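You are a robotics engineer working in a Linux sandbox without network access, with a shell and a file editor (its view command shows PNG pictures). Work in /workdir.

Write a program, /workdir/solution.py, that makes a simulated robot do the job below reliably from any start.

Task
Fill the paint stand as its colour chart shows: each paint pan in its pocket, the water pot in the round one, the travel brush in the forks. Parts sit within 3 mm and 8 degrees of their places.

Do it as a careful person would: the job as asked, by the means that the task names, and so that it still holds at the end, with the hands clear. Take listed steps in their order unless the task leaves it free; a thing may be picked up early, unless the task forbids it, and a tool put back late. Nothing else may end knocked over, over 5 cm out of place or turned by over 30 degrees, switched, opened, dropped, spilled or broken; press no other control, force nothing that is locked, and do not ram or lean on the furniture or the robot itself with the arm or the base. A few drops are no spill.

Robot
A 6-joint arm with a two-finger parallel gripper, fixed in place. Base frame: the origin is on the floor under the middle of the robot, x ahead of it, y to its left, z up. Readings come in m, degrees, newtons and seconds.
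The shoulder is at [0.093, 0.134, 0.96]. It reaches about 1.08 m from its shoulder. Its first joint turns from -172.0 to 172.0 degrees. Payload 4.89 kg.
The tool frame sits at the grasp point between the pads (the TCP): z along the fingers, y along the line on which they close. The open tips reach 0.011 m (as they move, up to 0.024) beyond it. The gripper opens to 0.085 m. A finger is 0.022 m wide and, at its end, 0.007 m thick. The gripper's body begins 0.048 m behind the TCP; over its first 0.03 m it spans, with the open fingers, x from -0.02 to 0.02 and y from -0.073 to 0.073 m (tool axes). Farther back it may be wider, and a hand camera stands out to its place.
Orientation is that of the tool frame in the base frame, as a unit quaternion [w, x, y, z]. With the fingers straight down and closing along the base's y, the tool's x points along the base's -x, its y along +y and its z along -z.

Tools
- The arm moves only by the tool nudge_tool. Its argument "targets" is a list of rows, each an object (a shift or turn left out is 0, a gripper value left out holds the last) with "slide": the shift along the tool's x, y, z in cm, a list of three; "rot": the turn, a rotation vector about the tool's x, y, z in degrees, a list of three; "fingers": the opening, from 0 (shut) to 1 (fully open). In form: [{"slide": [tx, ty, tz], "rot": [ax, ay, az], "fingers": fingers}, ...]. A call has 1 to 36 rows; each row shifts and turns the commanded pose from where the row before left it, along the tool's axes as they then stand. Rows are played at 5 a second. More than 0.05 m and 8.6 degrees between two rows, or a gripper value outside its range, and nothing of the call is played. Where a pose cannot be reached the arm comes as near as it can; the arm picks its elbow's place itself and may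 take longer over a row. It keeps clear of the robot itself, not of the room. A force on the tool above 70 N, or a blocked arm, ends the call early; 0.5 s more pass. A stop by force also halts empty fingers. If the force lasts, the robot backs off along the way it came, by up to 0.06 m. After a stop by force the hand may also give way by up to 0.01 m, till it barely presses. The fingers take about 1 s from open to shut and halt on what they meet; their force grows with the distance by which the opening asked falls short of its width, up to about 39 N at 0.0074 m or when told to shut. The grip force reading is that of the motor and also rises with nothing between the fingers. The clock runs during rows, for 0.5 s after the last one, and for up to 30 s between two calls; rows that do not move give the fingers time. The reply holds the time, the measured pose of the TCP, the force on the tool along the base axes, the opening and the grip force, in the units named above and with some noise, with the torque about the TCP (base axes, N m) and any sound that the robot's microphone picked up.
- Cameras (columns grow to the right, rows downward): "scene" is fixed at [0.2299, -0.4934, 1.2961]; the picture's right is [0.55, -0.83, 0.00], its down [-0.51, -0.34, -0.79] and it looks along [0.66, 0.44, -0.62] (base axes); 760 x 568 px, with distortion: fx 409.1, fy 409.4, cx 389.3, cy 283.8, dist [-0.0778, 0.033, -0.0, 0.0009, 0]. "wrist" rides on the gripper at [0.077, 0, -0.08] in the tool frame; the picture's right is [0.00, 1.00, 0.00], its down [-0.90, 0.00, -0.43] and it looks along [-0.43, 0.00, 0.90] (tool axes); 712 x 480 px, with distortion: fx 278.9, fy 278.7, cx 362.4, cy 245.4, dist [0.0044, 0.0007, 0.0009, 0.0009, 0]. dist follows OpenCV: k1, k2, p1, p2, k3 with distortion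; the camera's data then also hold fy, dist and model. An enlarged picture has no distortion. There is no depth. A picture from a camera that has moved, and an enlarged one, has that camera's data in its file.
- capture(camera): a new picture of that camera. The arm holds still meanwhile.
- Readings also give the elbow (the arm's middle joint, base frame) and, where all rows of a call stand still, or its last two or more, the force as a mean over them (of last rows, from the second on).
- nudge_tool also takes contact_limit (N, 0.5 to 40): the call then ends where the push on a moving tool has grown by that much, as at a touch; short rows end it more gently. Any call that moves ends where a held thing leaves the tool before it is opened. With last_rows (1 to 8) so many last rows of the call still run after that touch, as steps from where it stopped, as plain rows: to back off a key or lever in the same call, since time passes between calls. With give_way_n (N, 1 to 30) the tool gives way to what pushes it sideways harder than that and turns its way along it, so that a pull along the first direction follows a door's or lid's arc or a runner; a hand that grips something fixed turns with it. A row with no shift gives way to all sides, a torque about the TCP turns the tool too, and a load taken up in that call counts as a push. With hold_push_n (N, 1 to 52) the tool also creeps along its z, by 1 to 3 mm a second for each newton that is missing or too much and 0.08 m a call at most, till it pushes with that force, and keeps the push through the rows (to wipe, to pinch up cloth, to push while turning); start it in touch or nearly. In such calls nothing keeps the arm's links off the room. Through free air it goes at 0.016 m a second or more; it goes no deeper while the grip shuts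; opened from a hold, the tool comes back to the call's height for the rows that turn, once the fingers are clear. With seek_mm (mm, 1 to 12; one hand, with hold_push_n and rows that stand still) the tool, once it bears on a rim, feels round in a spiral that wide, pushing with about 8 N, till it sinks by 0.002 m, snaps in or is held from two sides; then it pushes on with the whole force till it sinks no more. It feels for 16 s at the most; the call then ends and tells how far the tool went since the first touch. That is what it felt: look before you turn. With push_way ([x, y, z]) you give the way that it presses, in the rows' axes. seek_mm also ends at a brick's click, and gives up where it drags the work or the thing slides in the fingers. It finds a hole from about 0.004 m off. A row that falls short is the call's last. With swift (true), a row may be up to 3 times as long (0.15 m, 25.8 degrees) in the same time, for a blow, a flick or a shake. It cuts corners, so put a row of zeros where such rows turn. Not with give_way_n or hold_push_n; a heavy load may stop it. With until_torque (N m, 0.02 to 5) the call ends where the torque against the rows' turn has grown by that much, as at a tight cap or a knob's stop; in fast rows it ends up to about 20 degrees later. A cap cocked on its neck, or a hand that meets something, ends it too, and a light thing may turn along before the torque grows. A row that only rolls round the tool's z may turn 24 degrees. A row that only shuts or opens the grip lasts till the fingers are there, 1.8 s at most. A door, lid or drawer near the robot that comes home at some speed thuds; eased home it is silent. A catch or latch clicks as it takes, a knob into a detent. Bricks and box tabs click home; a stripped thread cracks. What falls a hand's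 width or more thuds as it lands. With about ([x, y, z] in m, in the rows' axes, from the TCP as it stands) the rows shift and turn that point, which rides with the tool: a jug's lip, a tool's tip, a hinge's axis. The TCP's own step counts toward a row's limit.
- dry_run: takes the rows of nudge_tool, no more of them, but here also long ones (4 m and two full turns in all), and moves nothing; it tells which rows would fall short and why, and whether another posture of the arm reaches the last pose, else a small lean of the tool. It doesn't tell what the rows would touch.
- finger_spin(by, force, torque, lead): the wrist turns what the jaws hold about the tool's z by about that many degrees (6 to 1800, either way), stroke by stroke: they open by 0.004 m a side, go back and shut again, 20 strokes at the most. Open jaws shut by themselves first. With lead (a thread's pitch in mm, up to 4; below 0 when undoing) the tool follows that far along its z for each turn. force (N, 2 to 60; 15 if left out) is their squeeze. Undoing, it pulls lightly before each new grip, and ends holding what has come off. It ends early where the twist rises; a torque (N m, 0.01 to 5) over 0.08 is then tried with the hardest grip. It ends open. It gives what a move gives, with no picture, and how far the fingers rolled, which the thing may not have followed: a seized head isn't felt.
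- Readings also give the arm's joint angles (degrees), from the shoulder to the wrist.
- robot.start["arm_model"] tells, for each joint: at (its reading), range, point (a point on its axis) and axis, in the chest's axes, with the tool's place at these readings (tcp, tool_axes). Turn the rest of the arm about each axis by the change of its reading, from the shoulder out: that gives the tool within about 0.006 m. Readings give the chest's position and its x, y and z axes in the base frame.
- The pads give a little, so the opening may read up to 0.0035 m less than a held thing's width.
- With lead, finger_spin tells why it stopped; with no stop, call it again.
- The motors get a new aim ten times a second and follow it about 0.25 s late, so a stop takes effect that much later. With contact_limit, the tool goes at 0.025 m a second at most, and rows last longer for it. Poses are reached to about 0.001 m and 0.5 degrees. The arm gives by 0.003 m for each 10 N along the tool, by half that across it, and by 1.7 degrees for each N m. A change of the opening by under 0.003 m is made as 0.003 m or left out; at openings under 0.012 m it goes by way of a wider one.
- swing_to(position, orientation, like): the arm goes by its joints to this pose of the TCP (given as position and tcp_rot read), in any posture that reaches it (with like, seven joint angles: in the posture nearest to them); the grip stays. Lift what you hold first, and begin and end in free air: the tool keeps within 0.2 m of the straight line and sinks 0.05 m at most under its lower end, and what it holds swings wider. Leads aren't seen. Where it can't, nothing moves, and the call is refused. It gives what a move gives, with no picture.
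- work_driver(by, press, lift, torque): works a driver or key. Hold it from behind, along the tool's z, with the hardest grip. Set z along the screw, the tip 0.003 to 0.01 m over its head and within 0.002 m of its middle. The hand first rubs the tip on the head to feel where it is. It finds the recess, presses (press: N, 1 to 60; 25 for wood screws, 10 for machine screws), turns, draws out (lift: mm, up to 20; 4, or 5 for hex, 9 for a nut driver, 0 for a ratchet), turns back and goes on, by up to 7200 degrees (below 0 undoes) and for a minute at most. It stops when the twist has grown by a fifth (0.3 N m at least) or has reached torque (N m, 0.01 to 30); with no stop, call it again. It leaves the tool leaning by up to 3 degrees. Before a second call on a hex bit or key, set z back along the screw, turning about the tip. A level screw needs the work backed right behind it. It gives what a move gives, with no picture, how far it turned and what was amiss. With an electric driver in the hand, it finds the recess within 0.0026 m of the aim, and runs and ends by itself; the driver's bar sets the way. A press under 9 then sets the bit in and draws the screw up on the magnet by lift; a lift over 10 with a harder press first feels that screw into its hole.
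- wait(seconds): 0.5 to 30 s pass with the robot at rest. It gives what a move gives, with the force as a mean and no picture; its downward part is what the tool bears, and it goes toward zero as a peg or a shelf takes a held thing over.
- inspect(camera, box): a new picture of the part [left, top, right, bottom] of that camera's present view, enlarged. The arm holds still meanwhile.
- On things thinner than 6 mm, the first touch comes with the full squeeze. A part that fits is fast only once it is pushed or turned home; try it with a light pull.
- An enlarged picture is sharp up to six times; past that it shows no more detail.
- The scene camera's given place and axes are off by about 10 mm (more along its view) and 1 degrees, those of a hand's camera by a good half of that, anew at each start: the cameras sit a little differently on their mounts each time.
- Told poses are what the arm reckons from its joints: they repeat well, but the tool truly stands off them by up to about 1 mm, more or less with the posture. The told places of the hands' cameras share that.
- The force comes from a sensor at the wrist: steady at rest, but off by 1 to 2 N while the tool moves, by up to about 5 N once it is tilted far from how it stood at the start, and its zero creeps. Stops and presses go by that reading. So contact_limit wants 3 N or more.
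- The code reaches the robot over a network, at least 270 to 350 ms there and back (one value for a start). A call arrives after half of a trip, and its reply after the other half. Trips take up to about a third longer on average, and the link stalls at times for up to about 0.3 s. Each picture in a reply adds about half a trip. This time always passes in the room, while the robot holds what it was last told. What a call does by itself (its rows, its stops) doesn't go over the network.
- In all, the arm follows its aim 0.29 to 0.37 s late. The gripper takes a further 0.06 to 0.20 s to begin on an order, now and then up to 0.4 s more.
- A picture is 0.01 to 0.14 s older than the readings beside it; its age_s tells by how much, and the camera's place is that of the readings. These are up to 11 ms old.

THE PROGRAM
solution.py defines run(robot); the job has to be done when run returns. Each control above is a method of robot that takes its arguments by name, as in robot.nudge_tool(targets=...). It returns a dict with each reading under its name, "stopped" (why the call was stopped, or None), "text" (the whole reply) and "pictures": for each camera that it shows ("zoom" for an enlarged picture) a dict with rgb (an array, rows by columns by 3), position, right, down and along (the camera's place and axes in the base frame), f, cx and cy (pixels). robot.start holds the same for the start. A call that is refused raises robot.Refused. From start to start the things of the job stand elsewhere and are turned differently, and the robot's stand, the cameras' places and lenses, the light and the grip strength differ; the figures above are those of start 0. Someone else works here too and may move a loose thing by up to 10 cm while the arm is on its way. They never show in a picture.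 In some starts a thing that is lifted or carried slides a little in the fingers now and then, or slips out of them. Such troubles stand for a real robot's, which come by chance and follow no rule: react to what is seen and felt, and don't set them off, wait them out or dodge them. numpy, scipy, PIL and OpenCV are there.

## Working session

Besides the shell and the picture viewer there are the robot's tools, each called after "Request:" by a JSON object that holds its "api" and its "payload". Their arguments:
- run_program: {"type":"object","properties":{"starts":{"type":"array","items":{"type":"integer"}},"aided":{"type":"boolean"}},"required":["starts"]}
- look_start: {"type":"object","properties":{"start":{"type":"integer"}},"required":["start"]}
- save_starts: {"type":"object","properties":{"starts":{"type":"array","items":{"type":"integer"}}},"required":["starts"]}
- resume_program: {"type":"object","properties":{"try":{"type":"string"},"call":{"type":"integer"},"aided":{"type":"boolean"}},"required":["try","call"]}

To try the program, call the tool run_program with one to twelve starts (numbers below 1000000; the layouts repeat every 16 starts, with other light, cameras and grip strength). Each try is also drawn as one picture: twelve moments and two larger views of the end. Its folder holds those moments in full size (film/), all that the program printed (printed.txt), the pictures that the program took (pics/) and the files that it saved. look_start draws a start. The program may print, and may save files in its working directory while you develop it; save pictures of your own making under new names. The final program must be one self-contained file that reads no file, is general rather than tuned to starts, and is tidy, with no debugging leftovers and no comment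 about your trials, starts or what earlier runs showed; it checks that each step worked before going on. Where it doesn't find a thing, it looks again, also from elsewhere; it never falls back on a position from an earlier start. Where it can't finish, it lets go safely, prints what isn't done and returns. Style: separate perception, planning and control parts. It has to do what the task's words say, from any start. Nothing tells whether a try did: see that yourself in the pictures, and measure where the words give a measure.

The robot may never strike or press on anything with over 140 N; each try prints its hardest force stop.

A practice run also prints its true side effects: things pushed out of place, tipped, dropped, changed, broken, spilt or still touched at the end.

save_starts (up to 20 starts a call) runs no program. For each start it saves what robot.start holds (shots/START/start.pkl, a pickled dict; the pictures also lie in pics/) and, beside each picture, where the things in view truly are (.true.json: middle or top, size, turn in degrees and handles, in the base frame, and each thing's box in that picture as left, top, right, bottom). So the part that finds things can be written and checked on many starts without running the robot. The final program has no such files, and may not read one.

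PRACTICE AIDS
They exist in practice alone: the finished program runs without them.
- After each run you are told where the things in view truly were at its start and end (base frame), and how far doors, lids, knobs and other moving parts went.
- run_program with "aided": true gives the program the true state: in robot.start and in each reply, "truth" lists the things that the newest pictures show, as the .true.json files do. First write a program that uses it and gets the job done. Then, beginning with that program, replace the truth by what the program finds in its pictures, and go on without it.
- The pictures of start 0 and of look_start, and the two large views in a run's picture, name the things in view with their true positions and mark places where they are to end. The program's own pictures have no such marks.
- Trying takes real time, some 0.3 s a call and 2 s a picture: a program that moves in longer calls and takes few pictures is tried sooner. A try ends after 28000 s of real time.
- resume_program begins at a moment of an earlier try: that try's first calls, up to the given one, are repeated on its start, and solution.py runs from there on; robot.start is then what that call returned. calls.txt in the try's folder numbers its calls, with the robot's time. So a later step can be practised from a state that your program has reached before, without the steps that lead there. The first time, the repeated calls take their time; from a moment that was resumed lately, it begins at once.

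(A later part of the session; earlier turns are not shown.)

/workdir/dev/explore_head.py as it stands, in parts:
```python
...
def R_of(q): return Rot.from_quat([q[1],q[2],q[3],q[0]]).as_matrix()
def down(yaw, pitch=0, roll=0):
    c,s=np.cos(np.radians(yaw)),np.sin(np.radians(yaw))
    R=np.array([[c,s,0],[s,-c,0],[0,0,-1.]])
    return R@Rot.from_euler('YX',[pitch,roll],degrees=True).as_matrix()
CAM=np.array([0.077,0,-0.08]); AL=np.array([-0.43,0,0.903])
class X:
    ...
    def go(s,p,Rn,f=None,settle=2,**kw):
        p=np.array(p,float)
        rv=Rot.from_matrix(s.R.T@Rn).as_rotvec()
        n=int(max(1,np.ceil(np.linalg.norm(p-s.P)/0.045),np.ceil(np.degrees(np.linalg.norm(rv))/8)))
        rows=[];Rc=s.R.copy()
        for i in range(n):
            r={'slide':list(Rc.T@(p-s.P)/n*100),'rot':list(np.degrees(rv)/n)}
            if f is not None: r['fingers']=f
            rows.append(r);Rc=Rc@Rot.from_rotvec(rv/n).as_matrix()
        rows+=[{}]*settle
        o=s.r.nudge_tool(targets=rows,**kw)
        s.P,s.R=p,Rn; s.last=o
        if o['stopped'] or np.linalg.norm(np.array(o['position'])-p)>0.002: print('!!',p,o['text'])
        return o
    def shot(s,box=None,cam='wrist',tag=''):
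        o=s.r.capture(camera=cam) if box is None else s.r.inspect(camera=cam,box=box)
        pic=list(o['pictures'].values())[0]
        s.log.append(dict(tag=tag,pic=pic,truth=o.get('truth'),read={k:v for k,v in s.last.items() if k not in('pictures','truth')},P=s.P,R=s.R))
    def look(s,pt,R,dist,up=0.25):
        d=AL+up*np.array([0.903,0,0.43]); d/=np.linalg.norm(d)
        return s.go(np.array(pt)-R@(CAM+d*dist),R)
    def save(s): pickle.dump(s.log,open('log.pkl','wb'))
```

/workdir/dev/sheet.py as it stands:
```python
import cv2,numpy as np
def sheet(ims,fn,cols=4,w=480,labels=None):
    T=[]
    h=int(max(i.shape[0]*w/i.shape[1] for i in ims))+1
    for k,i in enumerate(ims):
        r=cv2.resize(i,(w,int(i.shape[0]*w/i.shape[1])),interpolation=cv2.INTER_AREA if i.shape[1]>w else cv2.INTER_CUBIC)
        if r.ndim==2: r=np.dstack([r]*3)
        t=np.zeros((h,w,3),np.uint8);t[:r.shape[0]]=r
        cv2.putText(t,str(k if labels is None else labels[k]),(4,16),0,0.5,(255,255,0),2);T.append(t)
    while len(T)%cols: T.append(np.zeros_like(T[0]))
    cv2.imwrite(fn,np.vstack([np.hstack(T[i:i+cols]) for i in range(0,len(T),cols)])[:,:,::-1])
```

View /workdir/dev/a.png

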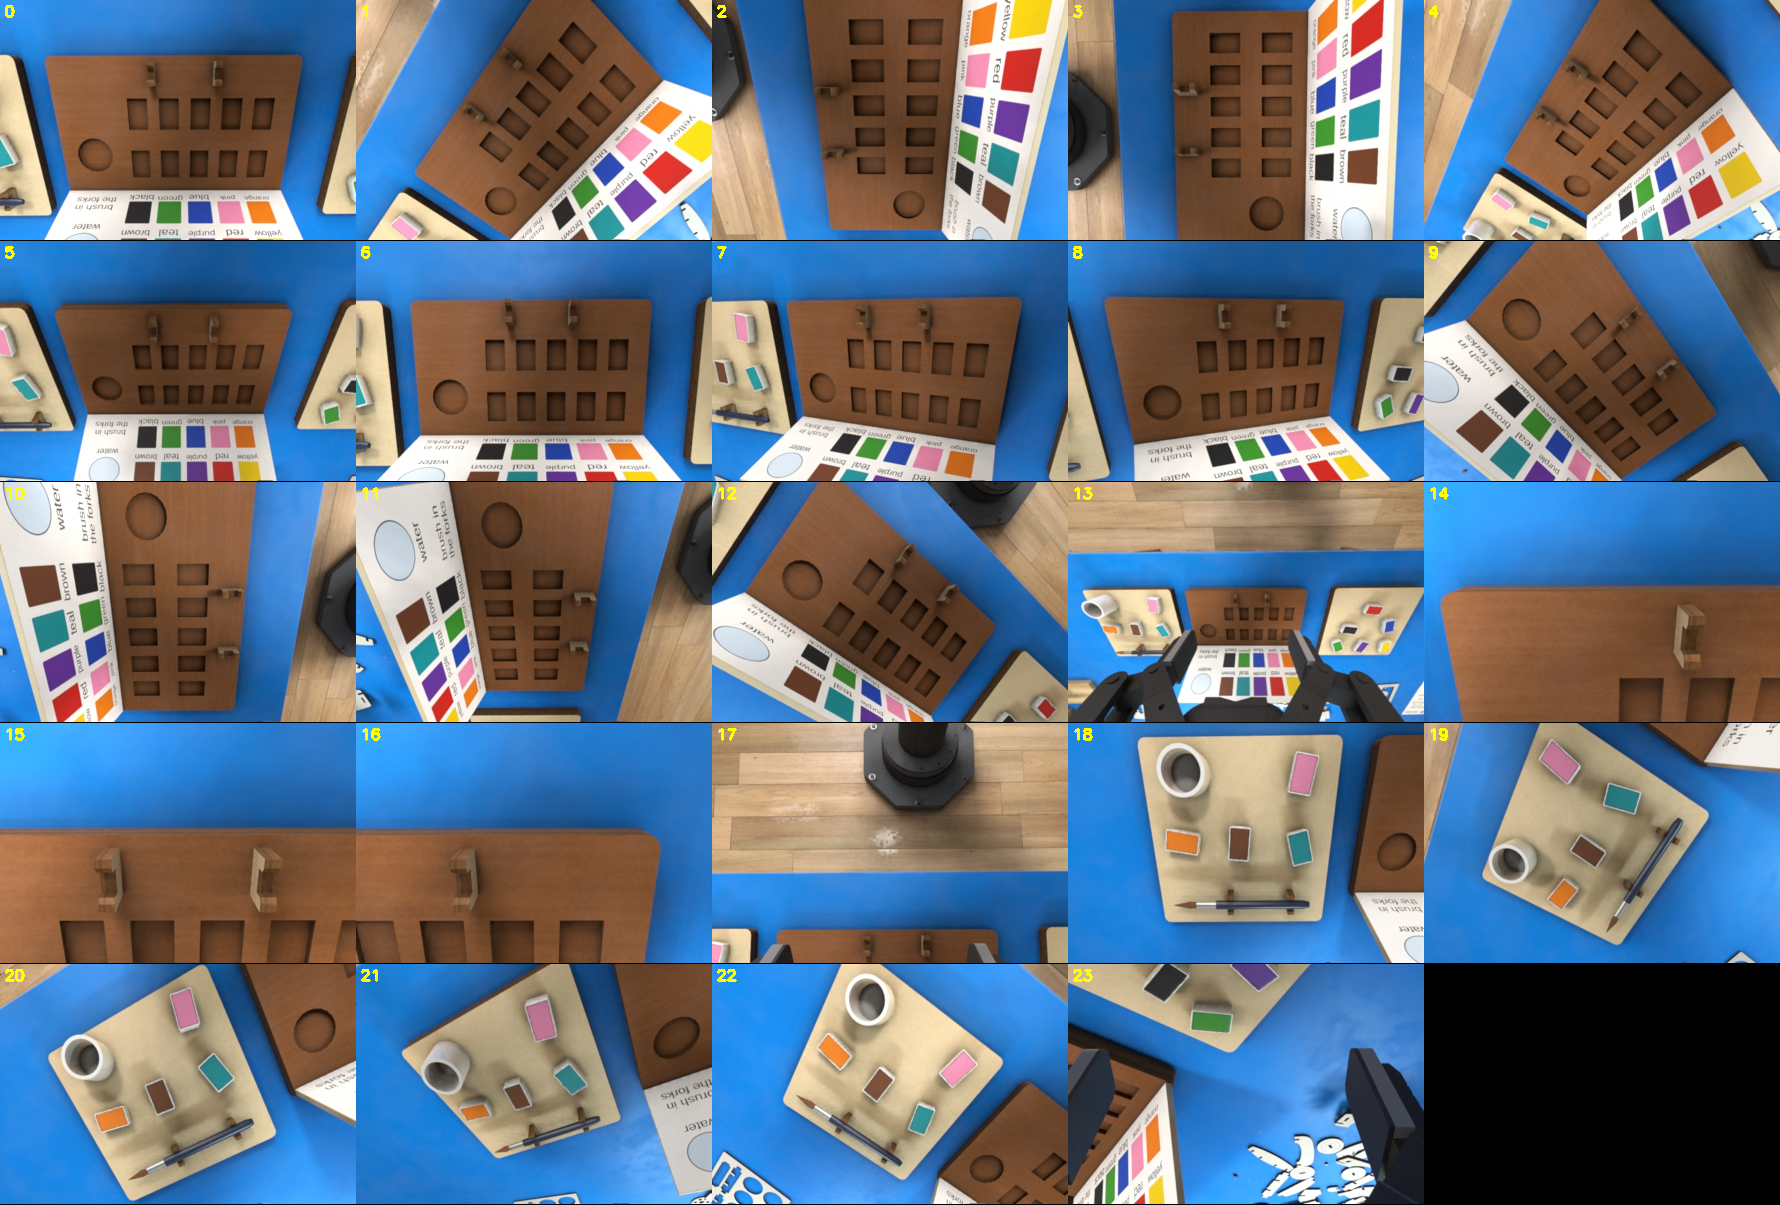

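```bash
cd /workdir; cat > dev/geo.py <<'E'
import numpy as np,cv2
from scipy.spatial.transform import Rotation as Rot
def cam(pic,cal=np.zeros(6)):
    R=np.array([pic['right'],pic['down'],pic['along']]).T
    u,_,vt=np.linalg.svd(R);R=u@vt
    return R@Rot.from_rotvec(cal[3:]).as_matrix(), np.array(pic['position'])+R@cal[:3]
def proj(pic,P,cal=np.zeros(6)):
    R,p=cam(pic,cal);Q=(P-p)@R
    return np.stack([pic['f']*Q[...,0]/Q[...,2]+pic['cx'],pic['f']*Q[...,1]/Q[...,2]+pic['cy']],-1)
def rect(pic,o,ex,ey,xr,yr,res,cal=np.zeros(6)):
    X,Y=np.meshgrid(np.arange(xr[0],xr[1],res),np.arange(yr[1],yr[0],-res))
    uv=proj(pic,o+X[...,None]*ex+Y[...,None]*ey,cal).astype(np.float32)
    return cv2.remap(pic['rgb'],uv[...,0],uv[...,1],cv2.INTER_CUBIC)
def grid(im,xr,yr,res,step=0.01):
    im=im.copy()
    for x in np.arange(np.ceil(xr[0]/step)*step,xr[1],step):
        u=int(round((x-xr[0])/res));cv2.line(im,(u,0),(u,8),(255,255,0),1);cv2.putText(im,str(int(round(x*1000))),(u-10,20),0,0.3,(255,255,0),1)
    for y in np.arange(np.ceil(yr[0]/step)*step,yr[1],step):
        v=int(round((yr[1]-y)/res));cv2.line(im,(0,v),(8,v),(255,255,0),1);cv2.putText(im,str(int(round(y*1000))),(10,v+3),0,0.3,(255,255,0),1)
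    return im
E
python3 - <<'E'
import pickle,sys,numpy as np,cv2
sys.path.insert(0,'dev')
from geo import *
L=pickle.load(open('runs/004_start1/log.pkl','rb'))
o=np.array([0.771,-0.113,0.768]);ex=np.array([0,-1,0.]);ey=np.array([1,0,0.])
xr=(-0.13,0.13);yr=(-0.1,0.075)
a=grid(rect(L[6]['pic'],o,ex,ey,xr,yr,0.00025),xr,yr,0.00025)
l=np.radians(15)
yr2=(-0.01,0.125)
b=grid(rect(L[5]['pic'],o+0.05*ey,ex,ey*np.sin(l)+np.array([0,0,np.cos(l)]),xr,yr2,0.00025),xr,yr2,0.00025)
cv2.imwrite('dev/a.png',np.vstack([b,a])[:,:,::-1])
E
```

```text
(no output)
```

View /workdir/dev/a.png

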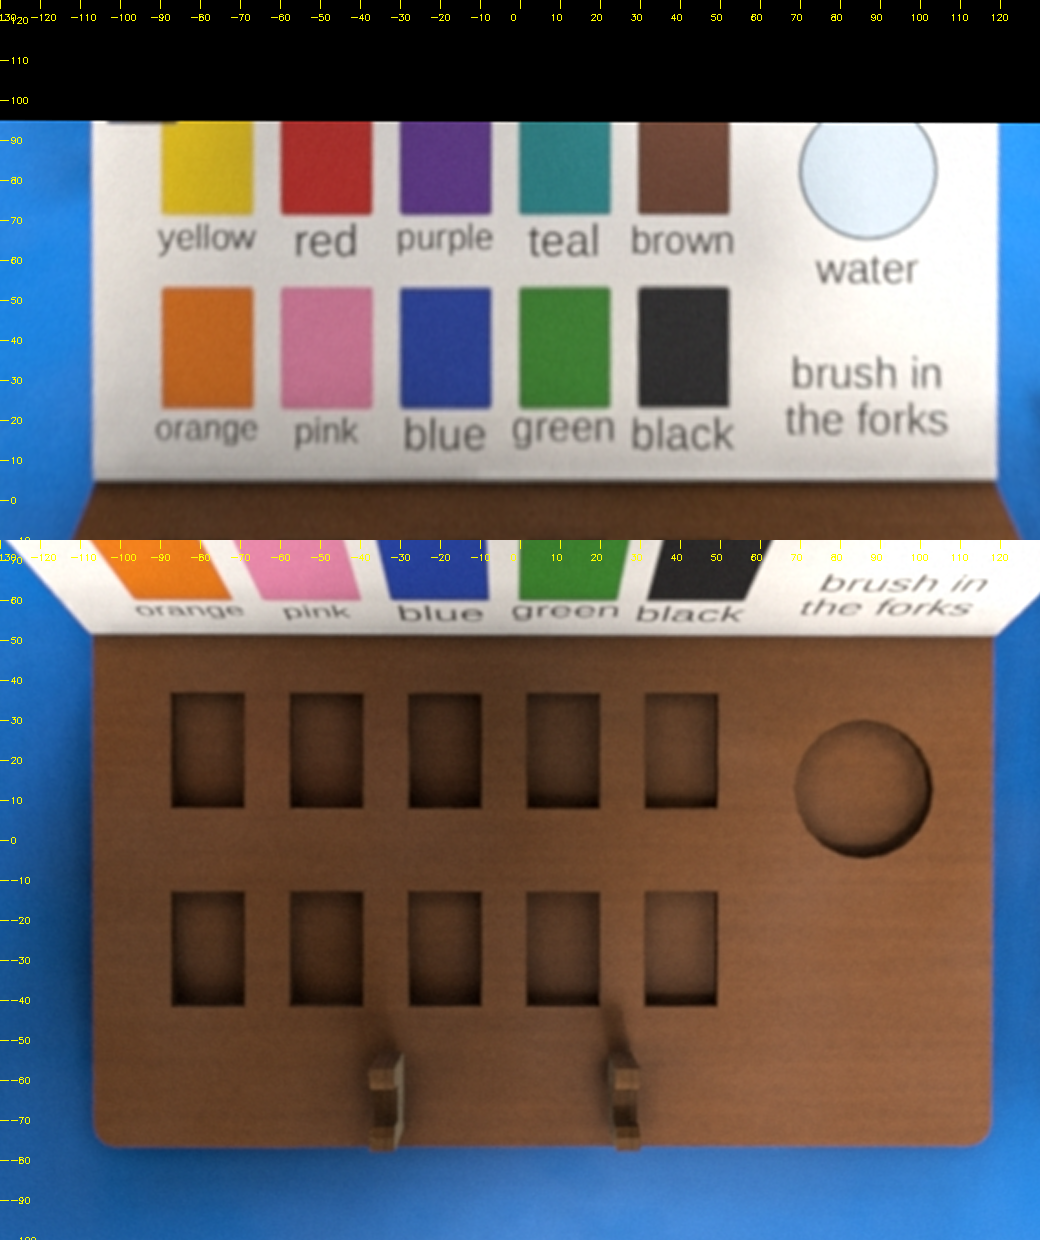

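```bash
cd /workdir; cat > dev/ba.py <<'E'
import pickle,sys,numpy as np,cv2
sys.path.insert(0,'dev')
from geo import *
from scipy.optimize import least_squares
from scipy.ndimage import map_coordinates,gaussian_filter1d
from sheet import sheet
names='W yf x0 pitch w l yb yfr rx ry rr yc lean sx0 sp sw sh s1 s2'.split()
p0=dict(W=.118,yf=-.081,x0=-.088,pitch=.031,w=.0193,l=.0302,yb=.0235,yfr=-.0285,rx=.084,ry=.0135,rr=.018,yc=.054,lean=np.radians(15),sx0=-.088,sp=.031,sw=.024,sh=.031,s1=.035,s2=.085)
def model(p):
    P=[];N=[];pol=[]
    def seg(a,b,n,k,po):
        t=np.linspace(.15,.85,k)[:,None];P.append(np.array(a)*(1-t)+np.array(b)*t);N.append(np.tile(n,(k,1)));pol.extend([po]*k)
    def rec(c,u,v,w,h,po):
        c,u,v=map(np.array,(c,u,v))
        for s in(-1,1):
            seg(c+s*u*w/2-v*h/2,c+s*u*w/2+v*h/2,s*u,6,po);seg(c+s*v*h/2-u*w/2,c+s*v*h/2+u*w/2,s*v,4,po)
    for i in range(5):
        for y in(p['yb'],p['yfr']): rec([p['x0']+i*p['pitch'],y,0],[1,0,0],[0,1,0],p['w'],p['l'],0)
    a=np.linspace(0,2*np.pi,24,endpoint=False);n=np.c_[np.cos(a),np.sin(a),0*a]
    P.append(np.array([p['rx'],p['ry'],0])+p['rr']*n);N.append(n);pol.extend([0]*24)
    seg([-p['W'],p['yf'],0],[-p['W'],p['yc'],0],[-1,0,0],15,1);seg([p['W'],p['yf'],0],[p['W'],p['yc'],0],[1,0,0],15,1)
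    seg([-p['W'],p['yf'],0],[p['W'],p['yf'],0],[0,-1,0],25,1)
    seg([-p['W'],p['yc'],0],[p['W'],p['yc'],0],[0,1,0],25,2)
    v=np.array([0,np.sin(p['lean']),np.cos(p['lean'])])
    for i in range(5):
        for s in(p['s1'],p['s2']): rec(np.array([p['sx0']+i*p['sp'],p['yc'],0])+s*v,[1,0,0],v,p['sw'],p['sh'],3)
    return np.vstack(P),np.vstack(N),np.array(pol)
def world(pose,P): return P@Rot.from_rotvec([0,0,pose[3]]).as_matrix().T+pose[:3]
def run(L,pose,cal,sched,show='dev/a.png'):
    x=np.r_[cal,pose,[p0[n] for n in names]]
    for it,(rng,free) in enumerate(sched):
        P,N,pol=model(dict(zip(names,x[10:])));obs=[];ims=[]
        for l in L:
            pic=l['pic'];im=pic['rgb'].astype(np.float32)
            Pw=world(x[6:10],P);Nw=world(np.r_[0,0,0,x[9]],N)
            v=np.array([0,np.sin(x[10+12]),np.cos(x[10+12])]);fn=np.where((pol==3)[:,None],np.cross([1,0,0],v),[0,0,1.]);T=world(np.r_[0,0,0,x[9]],np.cross(fn,N))
            uv=proj(pic,Pw,x[:6]);t=proj(pic,Pw+T*1e-3,x[:6])-uv;t/=np.linalg.norm(t,axis=1)[:,None];n=np.c_[-t[:,1],t[:,0]]
            n*=np.sign(((proj(pic,Pw+Nw*1e-3,x[:6])-uv)*n).sum(1))[:,None]
            s=np.arange(-rng-2,rng+2.01,.5)
            prof=0
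            for k in(-1.5,0,1.5):
                q=uv[:,None]+s[None,:,None]*n[:,None]+k*t[:,None]
                prof=prof+cv2.remap(im,q[...,0].astype(np.float32),q[...,1].astype(np.float32),cv2.INTER_LINEAR)/3
            g=np.where((pol==1)[:,None],prof[...,2]-prof[...,0],prof.mean(2)); g=gaussian_filter1d(g,1.5,axis=1,order=1)*2
            k=g[:,3:-3].argmax(1)+3;i=np.arange(len(k));a,b,c=g[i,k-1],g[i,k],g[i,k+1]
            d=s[k]+.25*(a-c)/np.minimum(a-2*b+c,-1e-6)
            R,p=cam(pic,x[:6]);view=p-Pw;view/=np.linalg.norm(view,axis=1)[:,None]
            ok=(b>4)&(np.abs(d)<rng)&(uv>rng+3).all(1)&(uv<np.array(im.shape[1::-1])-rng-3).all(1)
            facing=(view*Nw).sum(1)
            ok&=~((pol==1)&(facing>0))
            obs.append((pic,ok,uv+d[:,None]*n,n,facing))
        def res(y,raw=False):
            z=x.copy();z[free]=y;P,_,_=model(dict(zip(names,z[10:])));Pw=world(z[6:10],P)
            r=[((proj(pic,Pw[ok],z[:6])-e[ok])*n[ok]).sum(1) for pic,ok,e,n,_ in obs]
            return r if raw else np.concatenate(r)
        o=least_squares(res,x[free],loss='cauchy',f_scale=max(.4,rng/6),x_scale=1e-3);x[free]=o.x
    r=res(x[free],True)
    print('cal mm/deg',np.round(x[:3]*1e3,2),np.round(np.degrees(x[3:6]),2),'pose',np.round(x[6:9],4),np.round(np.degrees(x[9]),2))
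    print({n:round(float(v*1e3 if n!='lean' else np.degrees(v)),2) for n,v in zip(names,x[10:])})
    print('med res',[round(float(np.median(np.abs(k))),2) for k in r],[len(k) for k in r])
    rr=np.concatenate(r);fa=np.concatenate([f[ok] for _,ok,_,_,f in obs]);po=np.concatenate([pol[ok] for _,ok,_,_,f in obs])
    for lo,hi in((-1,-.3),(-.3,-.1),(-.1,.1),(.1,.3),(.3,1)):
        m=(po==0)&(fa>lo)&(fa<hi);print('pocket facing',lo,hi,m.sum(),np.round(np.percentile(rr[m],[10,50,90]),2))
    return x
if __name__=='__main__':
    L=[l for l in pickle.load(open('runs/004_start1/log.pkl','rb')) if l['tag'].startswith('stand')]
    A=list(range(10));A.remove(8)
    x=run(L,np.array([.771,-.113,.766,-np.pi/2]),np.array([0.006,0,-0.010,0,0,0.]),[(14,A),(12,A),(8,A),(6,A),(5,list(range(29))),(3,list(range(29))),(3,list(range(29))),(2,list(range(29)))])
    np.save('dev/x1.npy',x)
E
time python3 dev/ba.py
```

```text
cal mm/deg [  6.97   1.12 -13.49] [ 0.49 -0.23  0.16] pose [ 1.8714 -0.117   0.7687] -90.2
{'W': 118.09, 'yf': -1184.72, 'x0': -87.86, 'pitch': 30.98, 'w': 19.37, 'l': 30.19, 'yb': -1080.68, 'yfr': -1132.64, 'rx': 83.97, 'ry': -1090.67, 'rr': 18.16, 'yc': -1050.31, 'lean': 14.47, 'sx0': -87.79, 'sp': 31.02, 'sw': 23.88, 'sh': 32.02, 's1': 35.73, 's2': 86.94}
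med res [0.11, 0.13, 0.27, 0.33, 0.34, 0.28, 0.31, 0.23, 0.36, 0.17, 0.15, 0.2, 0.36, 0.48, 0.19, 0.23] [404, 473, 480, 468, 468, 439, 442, 426, 455, 433, 468, 475, 436, 35, 53, 49]
pocket facing -1 -0.3 563 [-0.46  0.12  0.42]
pocket facing -0.3 -0.1 740 [-0.47 -0.    0.45]
pocket facing -0.1 0.1 837 [-0.42 -0.01  0.43]
pocket facing 0.1 0.3 529 [-0.4  -0.03  0.54]
pocket facing 0.3 1 368 [-0.24 -0.01  0.37]
real	0m6.386s
user	0m11.871s
sys	0m0.119s
```

```bash
cd /workdir; python3 - <<'E'
s=open('dev/explore_head.py').read()
s=s.replace("""print('!!',p,o['text'])""","""
            print('!!',p,o['stopped'],o['position'],[l for l in o['text'].split('\\n') if 'reach' in l]); s.P=np.array(o['position']);s.R=R_of(o['tcp_rot'])""")
s=s.replace("    def save(s)","""    def zoom(s,pt,k,tag=''):
        c=s.P+s.R@CAM; R=s.R@np.array([[0,1,0],[-0.903,0,-0.43],AL]).T
        q=R.T@(np.array(pt)-c)-np.array([0.007,0.001,-0.0135]); u,v=278.9*q[:2]/q[2]+[362.4,245.4]
        s.shot([int(u-356/k),int(v-240/k),int(u+356/k),int(v+240/k)],tag=tag)
    def save(s)""")
open('dev/explore_head.py','w').write(s)
E
cat dev/explore_head.py > solution.py; cat >> solution.py <<'E'
def run(robot):
    x=X(robot)
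    x.go([0.6,-0.29,0.95],down(180),1.0)
    pink=[0.714,-0.293,0.772];pot=[0.712,-0.389,0.782]
    x.look(pink,down(170,-50),0.19,up=-0.05); x.zoom(pink,6,'pan'); 
    x.look(pot,down(170,-50),0.19,up=-0.05); x.zoom(pot,5,'pot')
    x.go([0.66,-0.29,0.92],down(180))
    x.look(pink,down(170,15),0.16,up=0.1); x.zoom(pink,5,'pan')
    x.look(pink,down(170,0),0.15,up=0); x.zoom(pink,5,'pan')
    x.look(pot,down(170,10),0.17,up=0.1); x.zoom(pot,3.5,'pot')
    x.look(pot,down(170,-10),0.17,up=0.1); x.zoom(pot,3.5,'pot')
    x.go([0.7,-0.345,0.92],down(180))
    br=[0.828,-0.346,0.782]
    x.look(br,down(180,0),0.17,up=0); x.zoom(br,2.4,'brush')
    x.look(br,down(180,-30),0.2,up=0); x.zoom(br,2.8,'brush')
    x.go([0.7,-0.345,0.92],down(180))
    x.look(br,down(260,-25),0.22,up=0); x.zoom(br,4,'brush')
    x.go([0.7,-0.345,0.95],down(200))
    x.go([0.65,-0.15,0.97],down(200))
    f1=[0.708,-0.133,0.78]
    x.look(f1,down(265,-35),0.24,up=0); x.zoom(f1,6,'fork')
    x.go([0.65,-0.15,0.97],down(200))
    fm=[0.708,-0.103,0.78]
    x.look(fm,down(180,-45),0.19,up=0); x.zoom(fm,3.5,'fork')
    x.go([0.65,-0.12,0.92],down(180))
    x.look(fm,down(180,15),0.16,up=0.1); x.zoom(fm,3,'fork')
    pk=[0.74,-0.118,0.768]
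    x.look(pk,down(180,-10),0.16,up=0); x.zoom(pk,5,'pocket')
    x.go([0.62,-0.12,0.95],down(180))
    x.look([0.83,-0.113,0.83],down(180,-30),0.3,up=0); x.zoom([0.83,-0.113,0.82],2.3,'chart')
    x.go([0.62,-0.12,0.95],down(180))
    for f in(1,0.45,0.25):
        x.go([0.6,0.0,0.95],down(180),f,settle=6); x.shot([222,230,502,418],tag='fingers')
    x.save()
E
```

```text
(no output)
```

Request:
{"api": "run_program", "payload": {"starts": [1], "aided": true}}

```text
start 1: the program ran to its end; ended at 76 s after 44 calls; force stops 0; side effects: none; picture: runs/006_start1/film.png
truly, at the start (base frame, m): paint stand middle [0.771, -0.113, 0.813], turned -90.0 degrees; yellow paint pan middle [0.82, 0.197, 0.772], turned -82.0 degrees; orange paint pan middle [0.768, -0.399, 0.772], turned -10.0 degrees; red paint pan middle [0.727, 0.138, 0.772], turned 174.0 degrees; pink paint pan middle [0.714, -0.293, 0.772], turned -100.0 degrees; purple paint pan middle [0.82, 0.145, 0.772], turned -105.0 degrees; blue paint pan middle [0.765, 0.183, 0.772], turned 105.0 degrees; teal paint pan middle [0.774, -0.291, 0.772], turned -75.0 degrees; green paint pan middle [0.818, 0.091, 0.772], turned -65.0 degrees; brown paint pan middle [0.77, -0.347, 0.772], turned -95.0 degrees; black paint pan middle [0.774, 0.105, 0.772], turned -7.0 degrees; water pot middle [0.712, -0.389, 0.782], turned -90.0 degrees; travel brush middle [0.828, -0.346, 0.782], turned -90.0 degrees
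truly, at the end (base frame, m): paint stand middle [0.771, -0.113, 0.813], turned -90.0 degrees; yellow paint pan middle [0.82, 0.197, 0.772], turned -82.0 degrees; orange paint pan middle [0.768, -0.399, 0.772], turned -10.0 degrees; red paint pan middle [0.727, 0.138, 0.772], turned 174.0 degrees; pink paint pan middle [0.71, -0.323, 0.772], turned -99.0 degrees; purple paint pan middle [0.82, 0.145, 0.772], turned -105.0 degrees; blue paint pan middle [0.765, 0.183, 0.772], turned 105.0 degrees; teal paint pan middle [0.774, -0.291, 0.772], turned -75.0 degrees; green paint pan middle [0.818, 0.091, 0.772], turned -65.0 degrees; brown paint pan middle [0.77, -0.347, 0.772], turned -95.0 degrees; black paint pan middle [0.774, 0.105, 0.772], turned -7.0 degrees; water pot middle [0.712, -0.389, 0.782], turned -90.0 degrees; travel brush middle [0.828, -0.346, 0.782], turned -90.0 degrees; pan board middle [0.77, 0.145, 0.758], turned -90.0 degrees; brush board middle [0.77, -0.345, 0.768], turned -90.0 degrees; front bumper middle [0.993, -0.073, 0.751], turned -12.0 degrees
```

```bash
cd /workdir; python3 - <<'E'
import pickle,sys,numpy as np
sys.path.insert(0,'dev')
from sheet import sheet
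L=pickle.load(open('runs/006_start1/log.pkl','rb'))
sheet([l['pic']['rgb'] for l in L],'dev/a.png',cols=4,w=480)
for l in L[:7]: print(l['read']['time'],np.round(l['P'],3),[t['centre'] for t in l['truth'] if 'pink' in t['name']])
E
```

```text
5.5 [ 0.64  -0.28   0.818] [[0.71, -0.323, 0.772]]
8.0 [ 0.638 -0.376  0.828] [[0.71, -0.323, 0.772]]
13.2 [ 0.754 -0.3    0.834] [[0.71, -0.323, 0.772]]
15.5 [ 0.726 -0.295  0.827] [[0.71, -0.323, 0.772]]
18.0 [ 0.745 -0.395  0.857] [[0.71, -0.323, 0.772]]
20.5 [ 0.717 -0.39   0.864] [[0.71, -0.323, 0.772]]
25.1 [ 0.832 -0.346  0.855] [[0.71, -0.323, 0.772]]
```

View /workdir/dev/a.png

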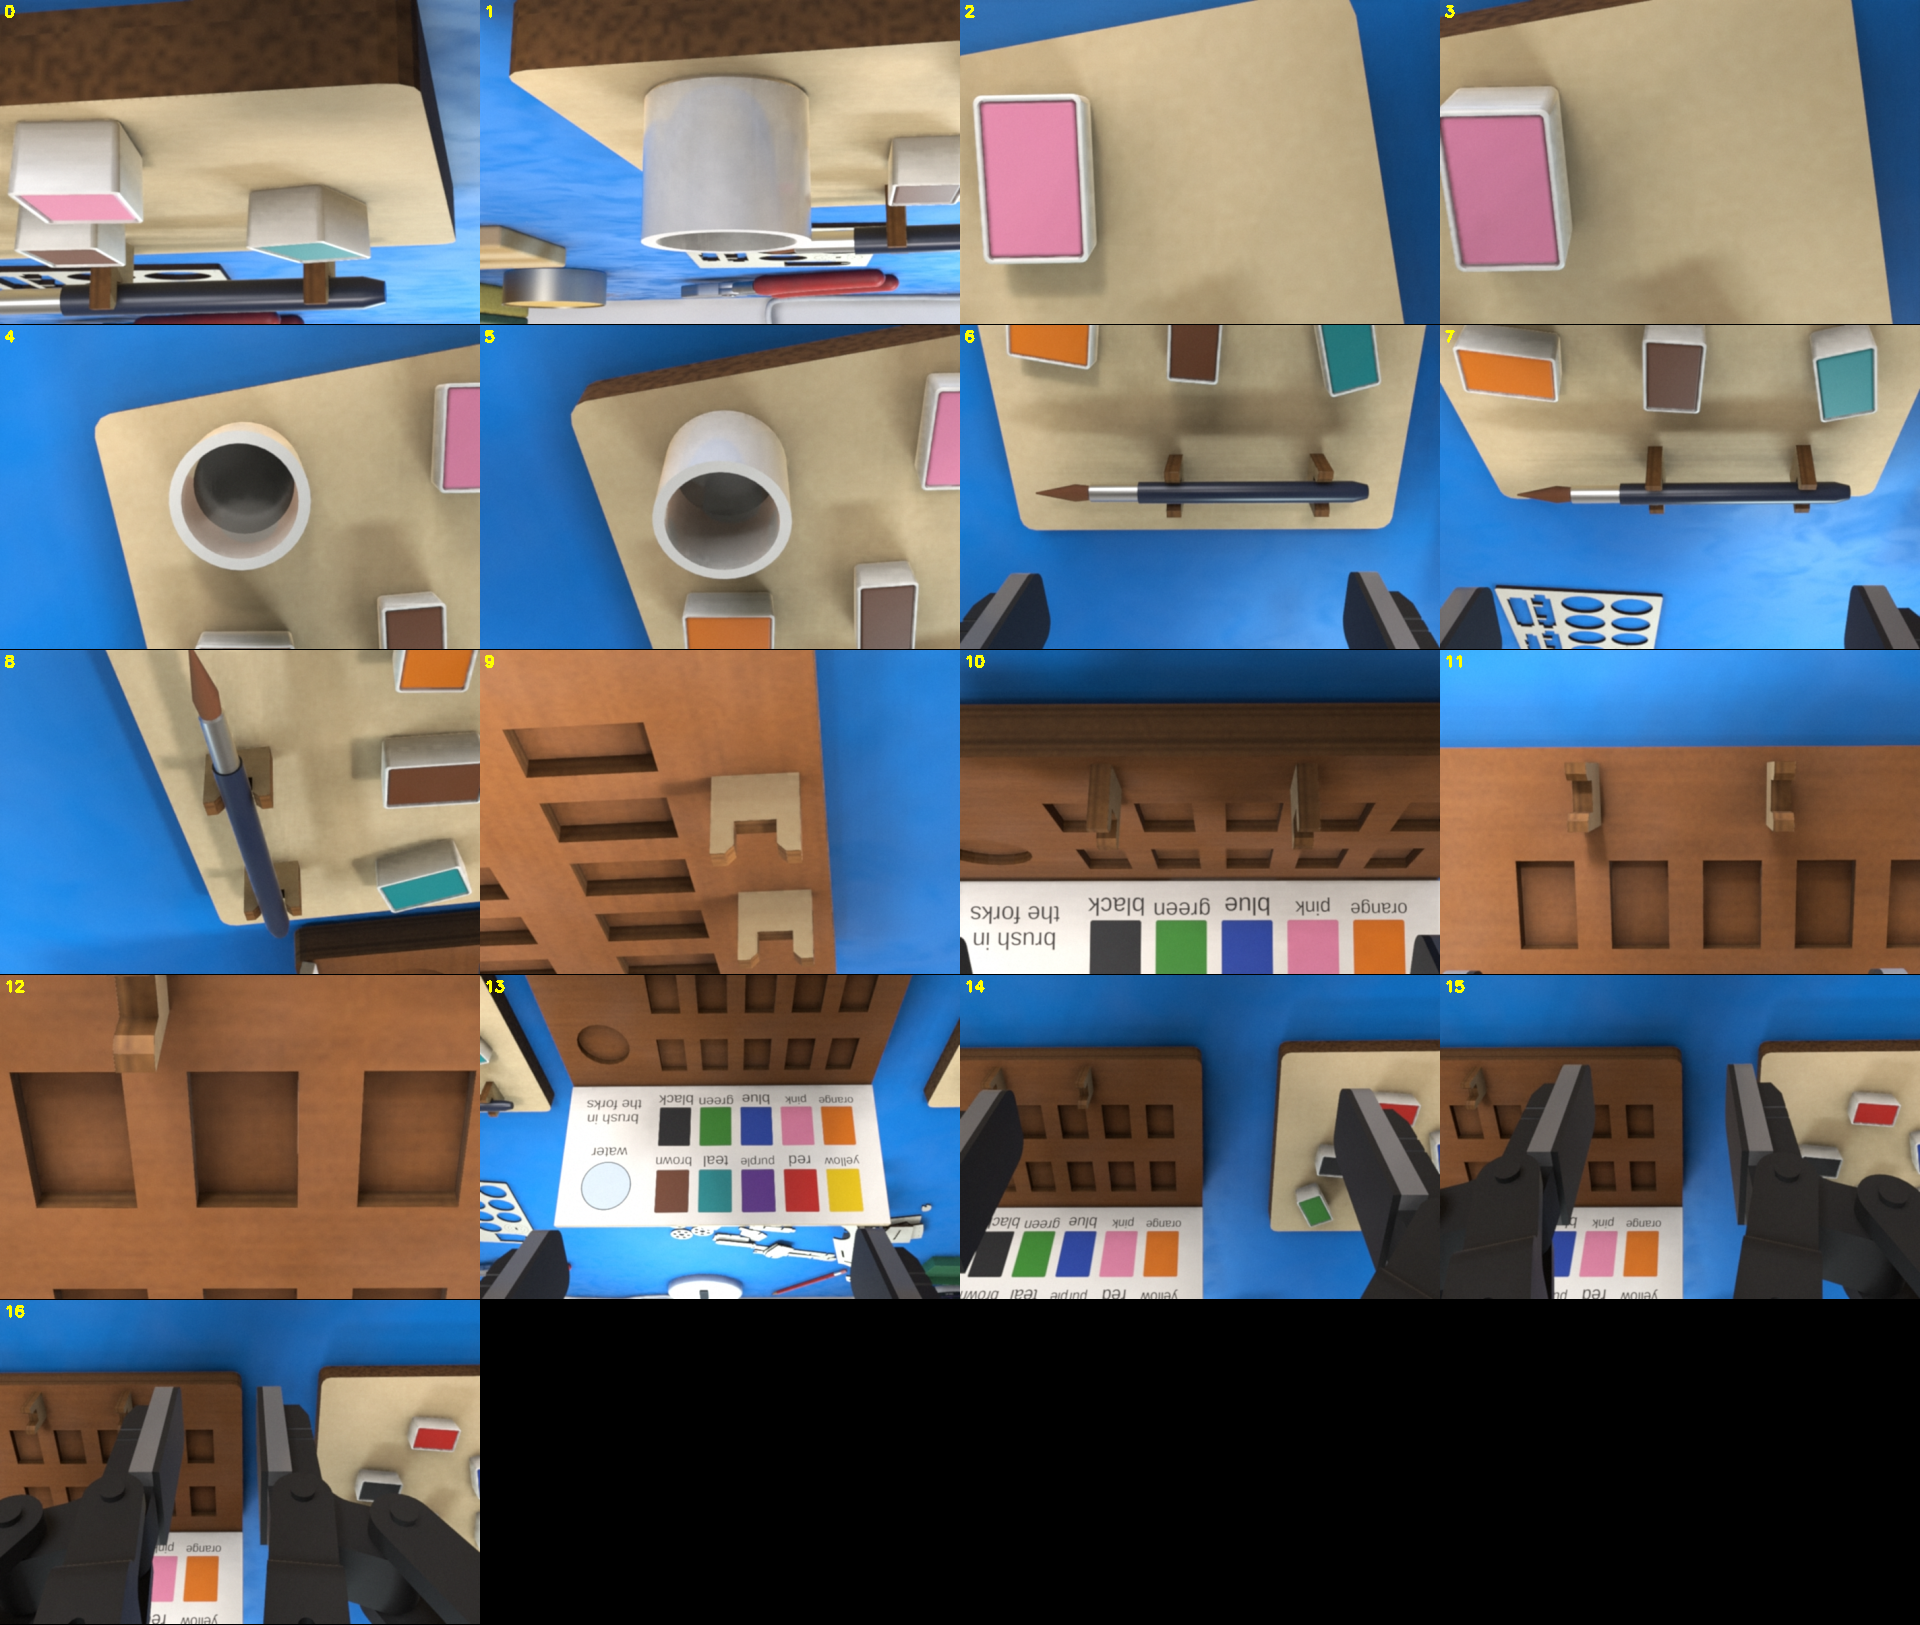

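```bash
cd /workdir; python3 - <<'E'
import pickle,sys,numpy as np,cv2
sys.path.insert(0,'dev')
from geo import *
cal=np.load('dev/x1.npy')[:6]
L=pickle.load(open('runs/006_start1/log.pkl','rb'))
Z=np.array([0,0,1.])
def ax(a): a=np.radians(a);return np.array([np.cos(a),np.sin(a),0]),np.array([-np.sin(a),np.cos(a),0])
def R(i,o,ex,ey,xr,yr,res,step=0.002):
    im=rect(L[i]['pic'],np.array(o),ex,ey,xr,yr,res,cal)
    im=np.ascontiguousarray(im)
    for x in np.arange(np.ceil(xr[0]/step),xr[1]/step):
        u=int(round((x*step-xr[0])/res));cv2.line(im,(u,0),(u,6),(255,0,0),1)
        if x%2==0:cv2.putText(im,str(int(round(x*step*1000))),(u-8,18),0,0.35,(255,0,0),1)
    for y in np.arange(np.ceil(yr[0]/step),yr[1]/step):
        v=int(round((yr[1]-y*step)/res));cv2.line(im,(0,v),(6,v),(255,0,0),1)
        if y%2==0:cv2.putText(im,str(int(round(y*step*1000))),(8,v+3),0,0.35,(255,0,0),1)
    return im
ex,ey=ax(-99);pc=np.array([.71,-.323,.766])
r=0.0001;a=(-.024,.024);
A=[R(2,pc+Z*.013,ex,ey,a,a,r),R(3,pc+Z*.013,ex,ey,a,a,r),R(0,pc-ey*.0146,ex,Z,a,a,r),R(4,[.712,-.389,.798],ex,ey,a,a,r)]
ex,ey=ax(-90);sc=np.array([.771-.084+.070,-.117,.7687])
sc=np.array([1.8714-1.18472+.070,-.117,.7687]);print(sc)
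B=[R(9,sc+ex*.0215-ey*.055,-ey,Z,a,(-.018,.03),r),R(11,sc+ex*.02-ey*.055+Z*.02,ex,ey,a,a,r),R(12,sc+ex*.005-ey*.018,ex,ey,a,a,r),R(12,sc+ex*.005-ey*.0029,ex,Z,a,a,r)]
C=R(6,[.828,-.346,.7825],ex,ey,(-.096,.096),(-.016,.016),r,.005)
D=R(11,sc-ey*.055+Z*.02,ex,ey,(-.096,.096),(-.016,.016),r,.005)
w=1920
cv2.imwrite('dev/a.png',np.vstack([np.hstack([i[:480,:480] for i in A]),np.hstack([i[:480,:480] for i in B]),C[:,:w],D[:,:w]])[:,:,::-1])
E
```

```text
[ 0.75668 -0.117    0.7687 ]
```

View /workdir/dev/a.png

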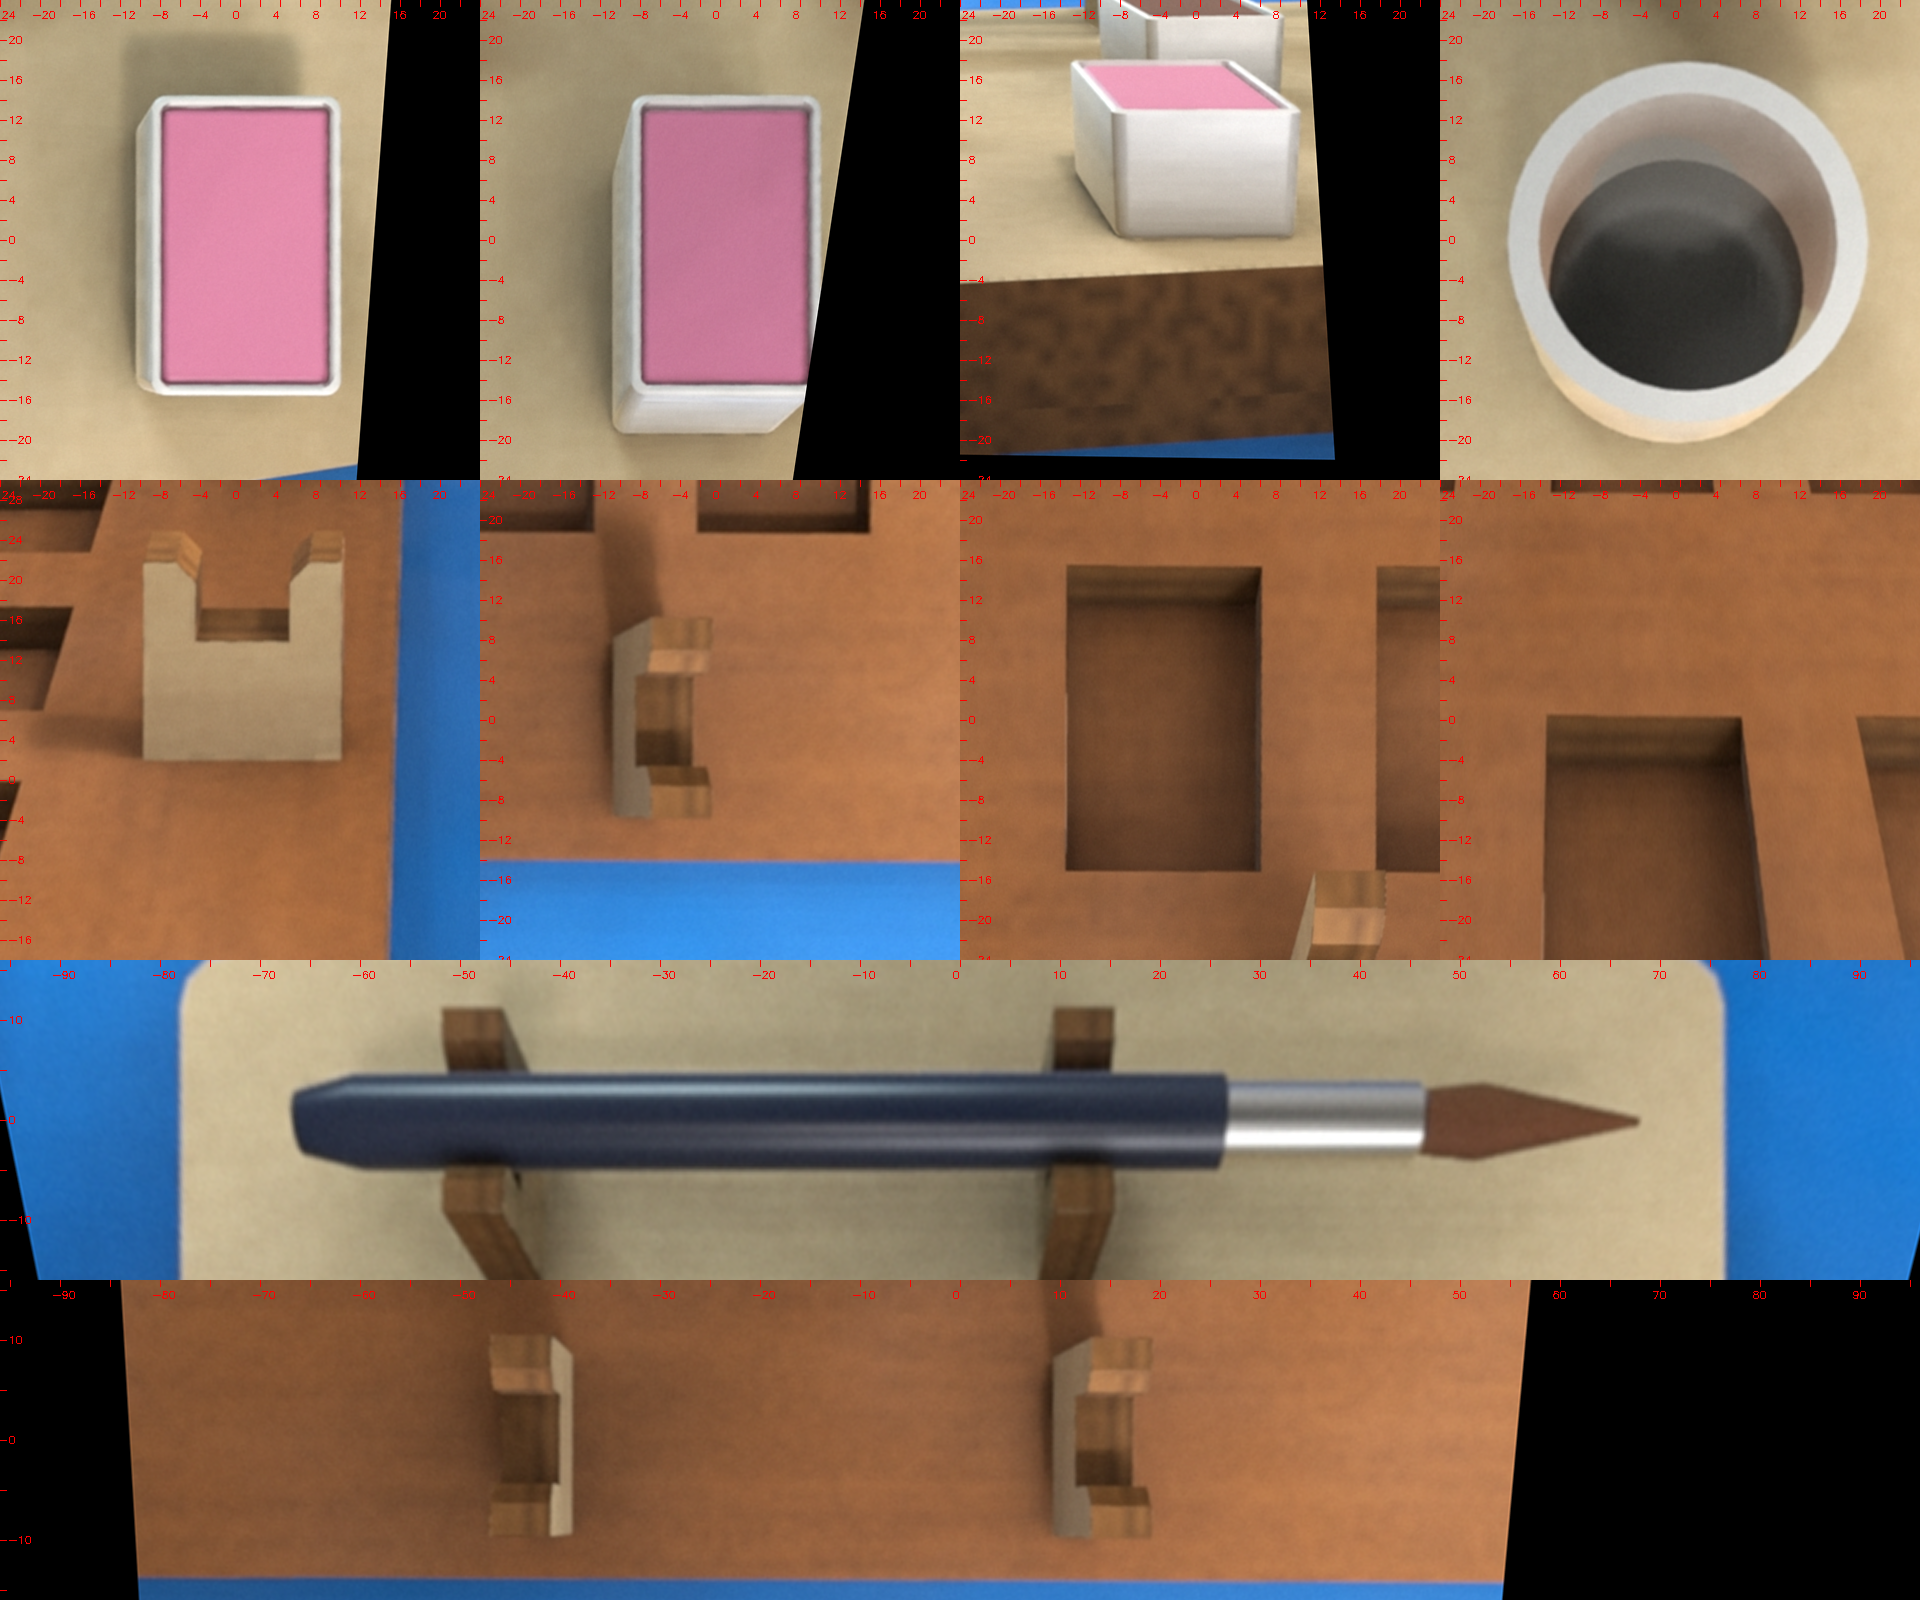

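```bash
cd /workdir; python3 - <<'E'
import pickle,sys,numpy as np,cv2
sys.path.insert(0,'dev')
from geo import *
cal=np.load('dev/x1.npy')[:6]
L=pickle.load(open('runs/006_start1/log.pkl','rb'))
def draw(i,polys,k=2,crop=None):
    im=cv2.resize(L[i]['pic']['rgb'],None,fx=k,fy=k,interpolation=cv2.INTER_CUBIC)
    for P in polys:
        uv=(proj(L[i]['pic'],P,cal)+.5)*k-.5
        for p in uv: cv2.circle(im,tuple(np.round(p*16).astype(int)),12,(255,0,0),-1,cv2.LINE_AA,4)
    return im[crop[1]:crop[3],crop[0]:crop[2]]
a=np.linspace(0,2*np.pi,60);c=np.array([.7122,-.3895,.7665])
circ=lambda r,z:c+np.c_[r*np.cos(a),r*np.sin(a),0*a+z]
A=draw(1,[circ(.018,0),circ(.018,.032)],2,(400,160,1100,800))
B=draw(5,[circ(.018,0),circ(.018,.032)],2,(400,160,1100,800))
cv2.imwrite('dev/a.png',np.hstack([A,B])[:,:,::-1])
E
```

```text
(no output)
```

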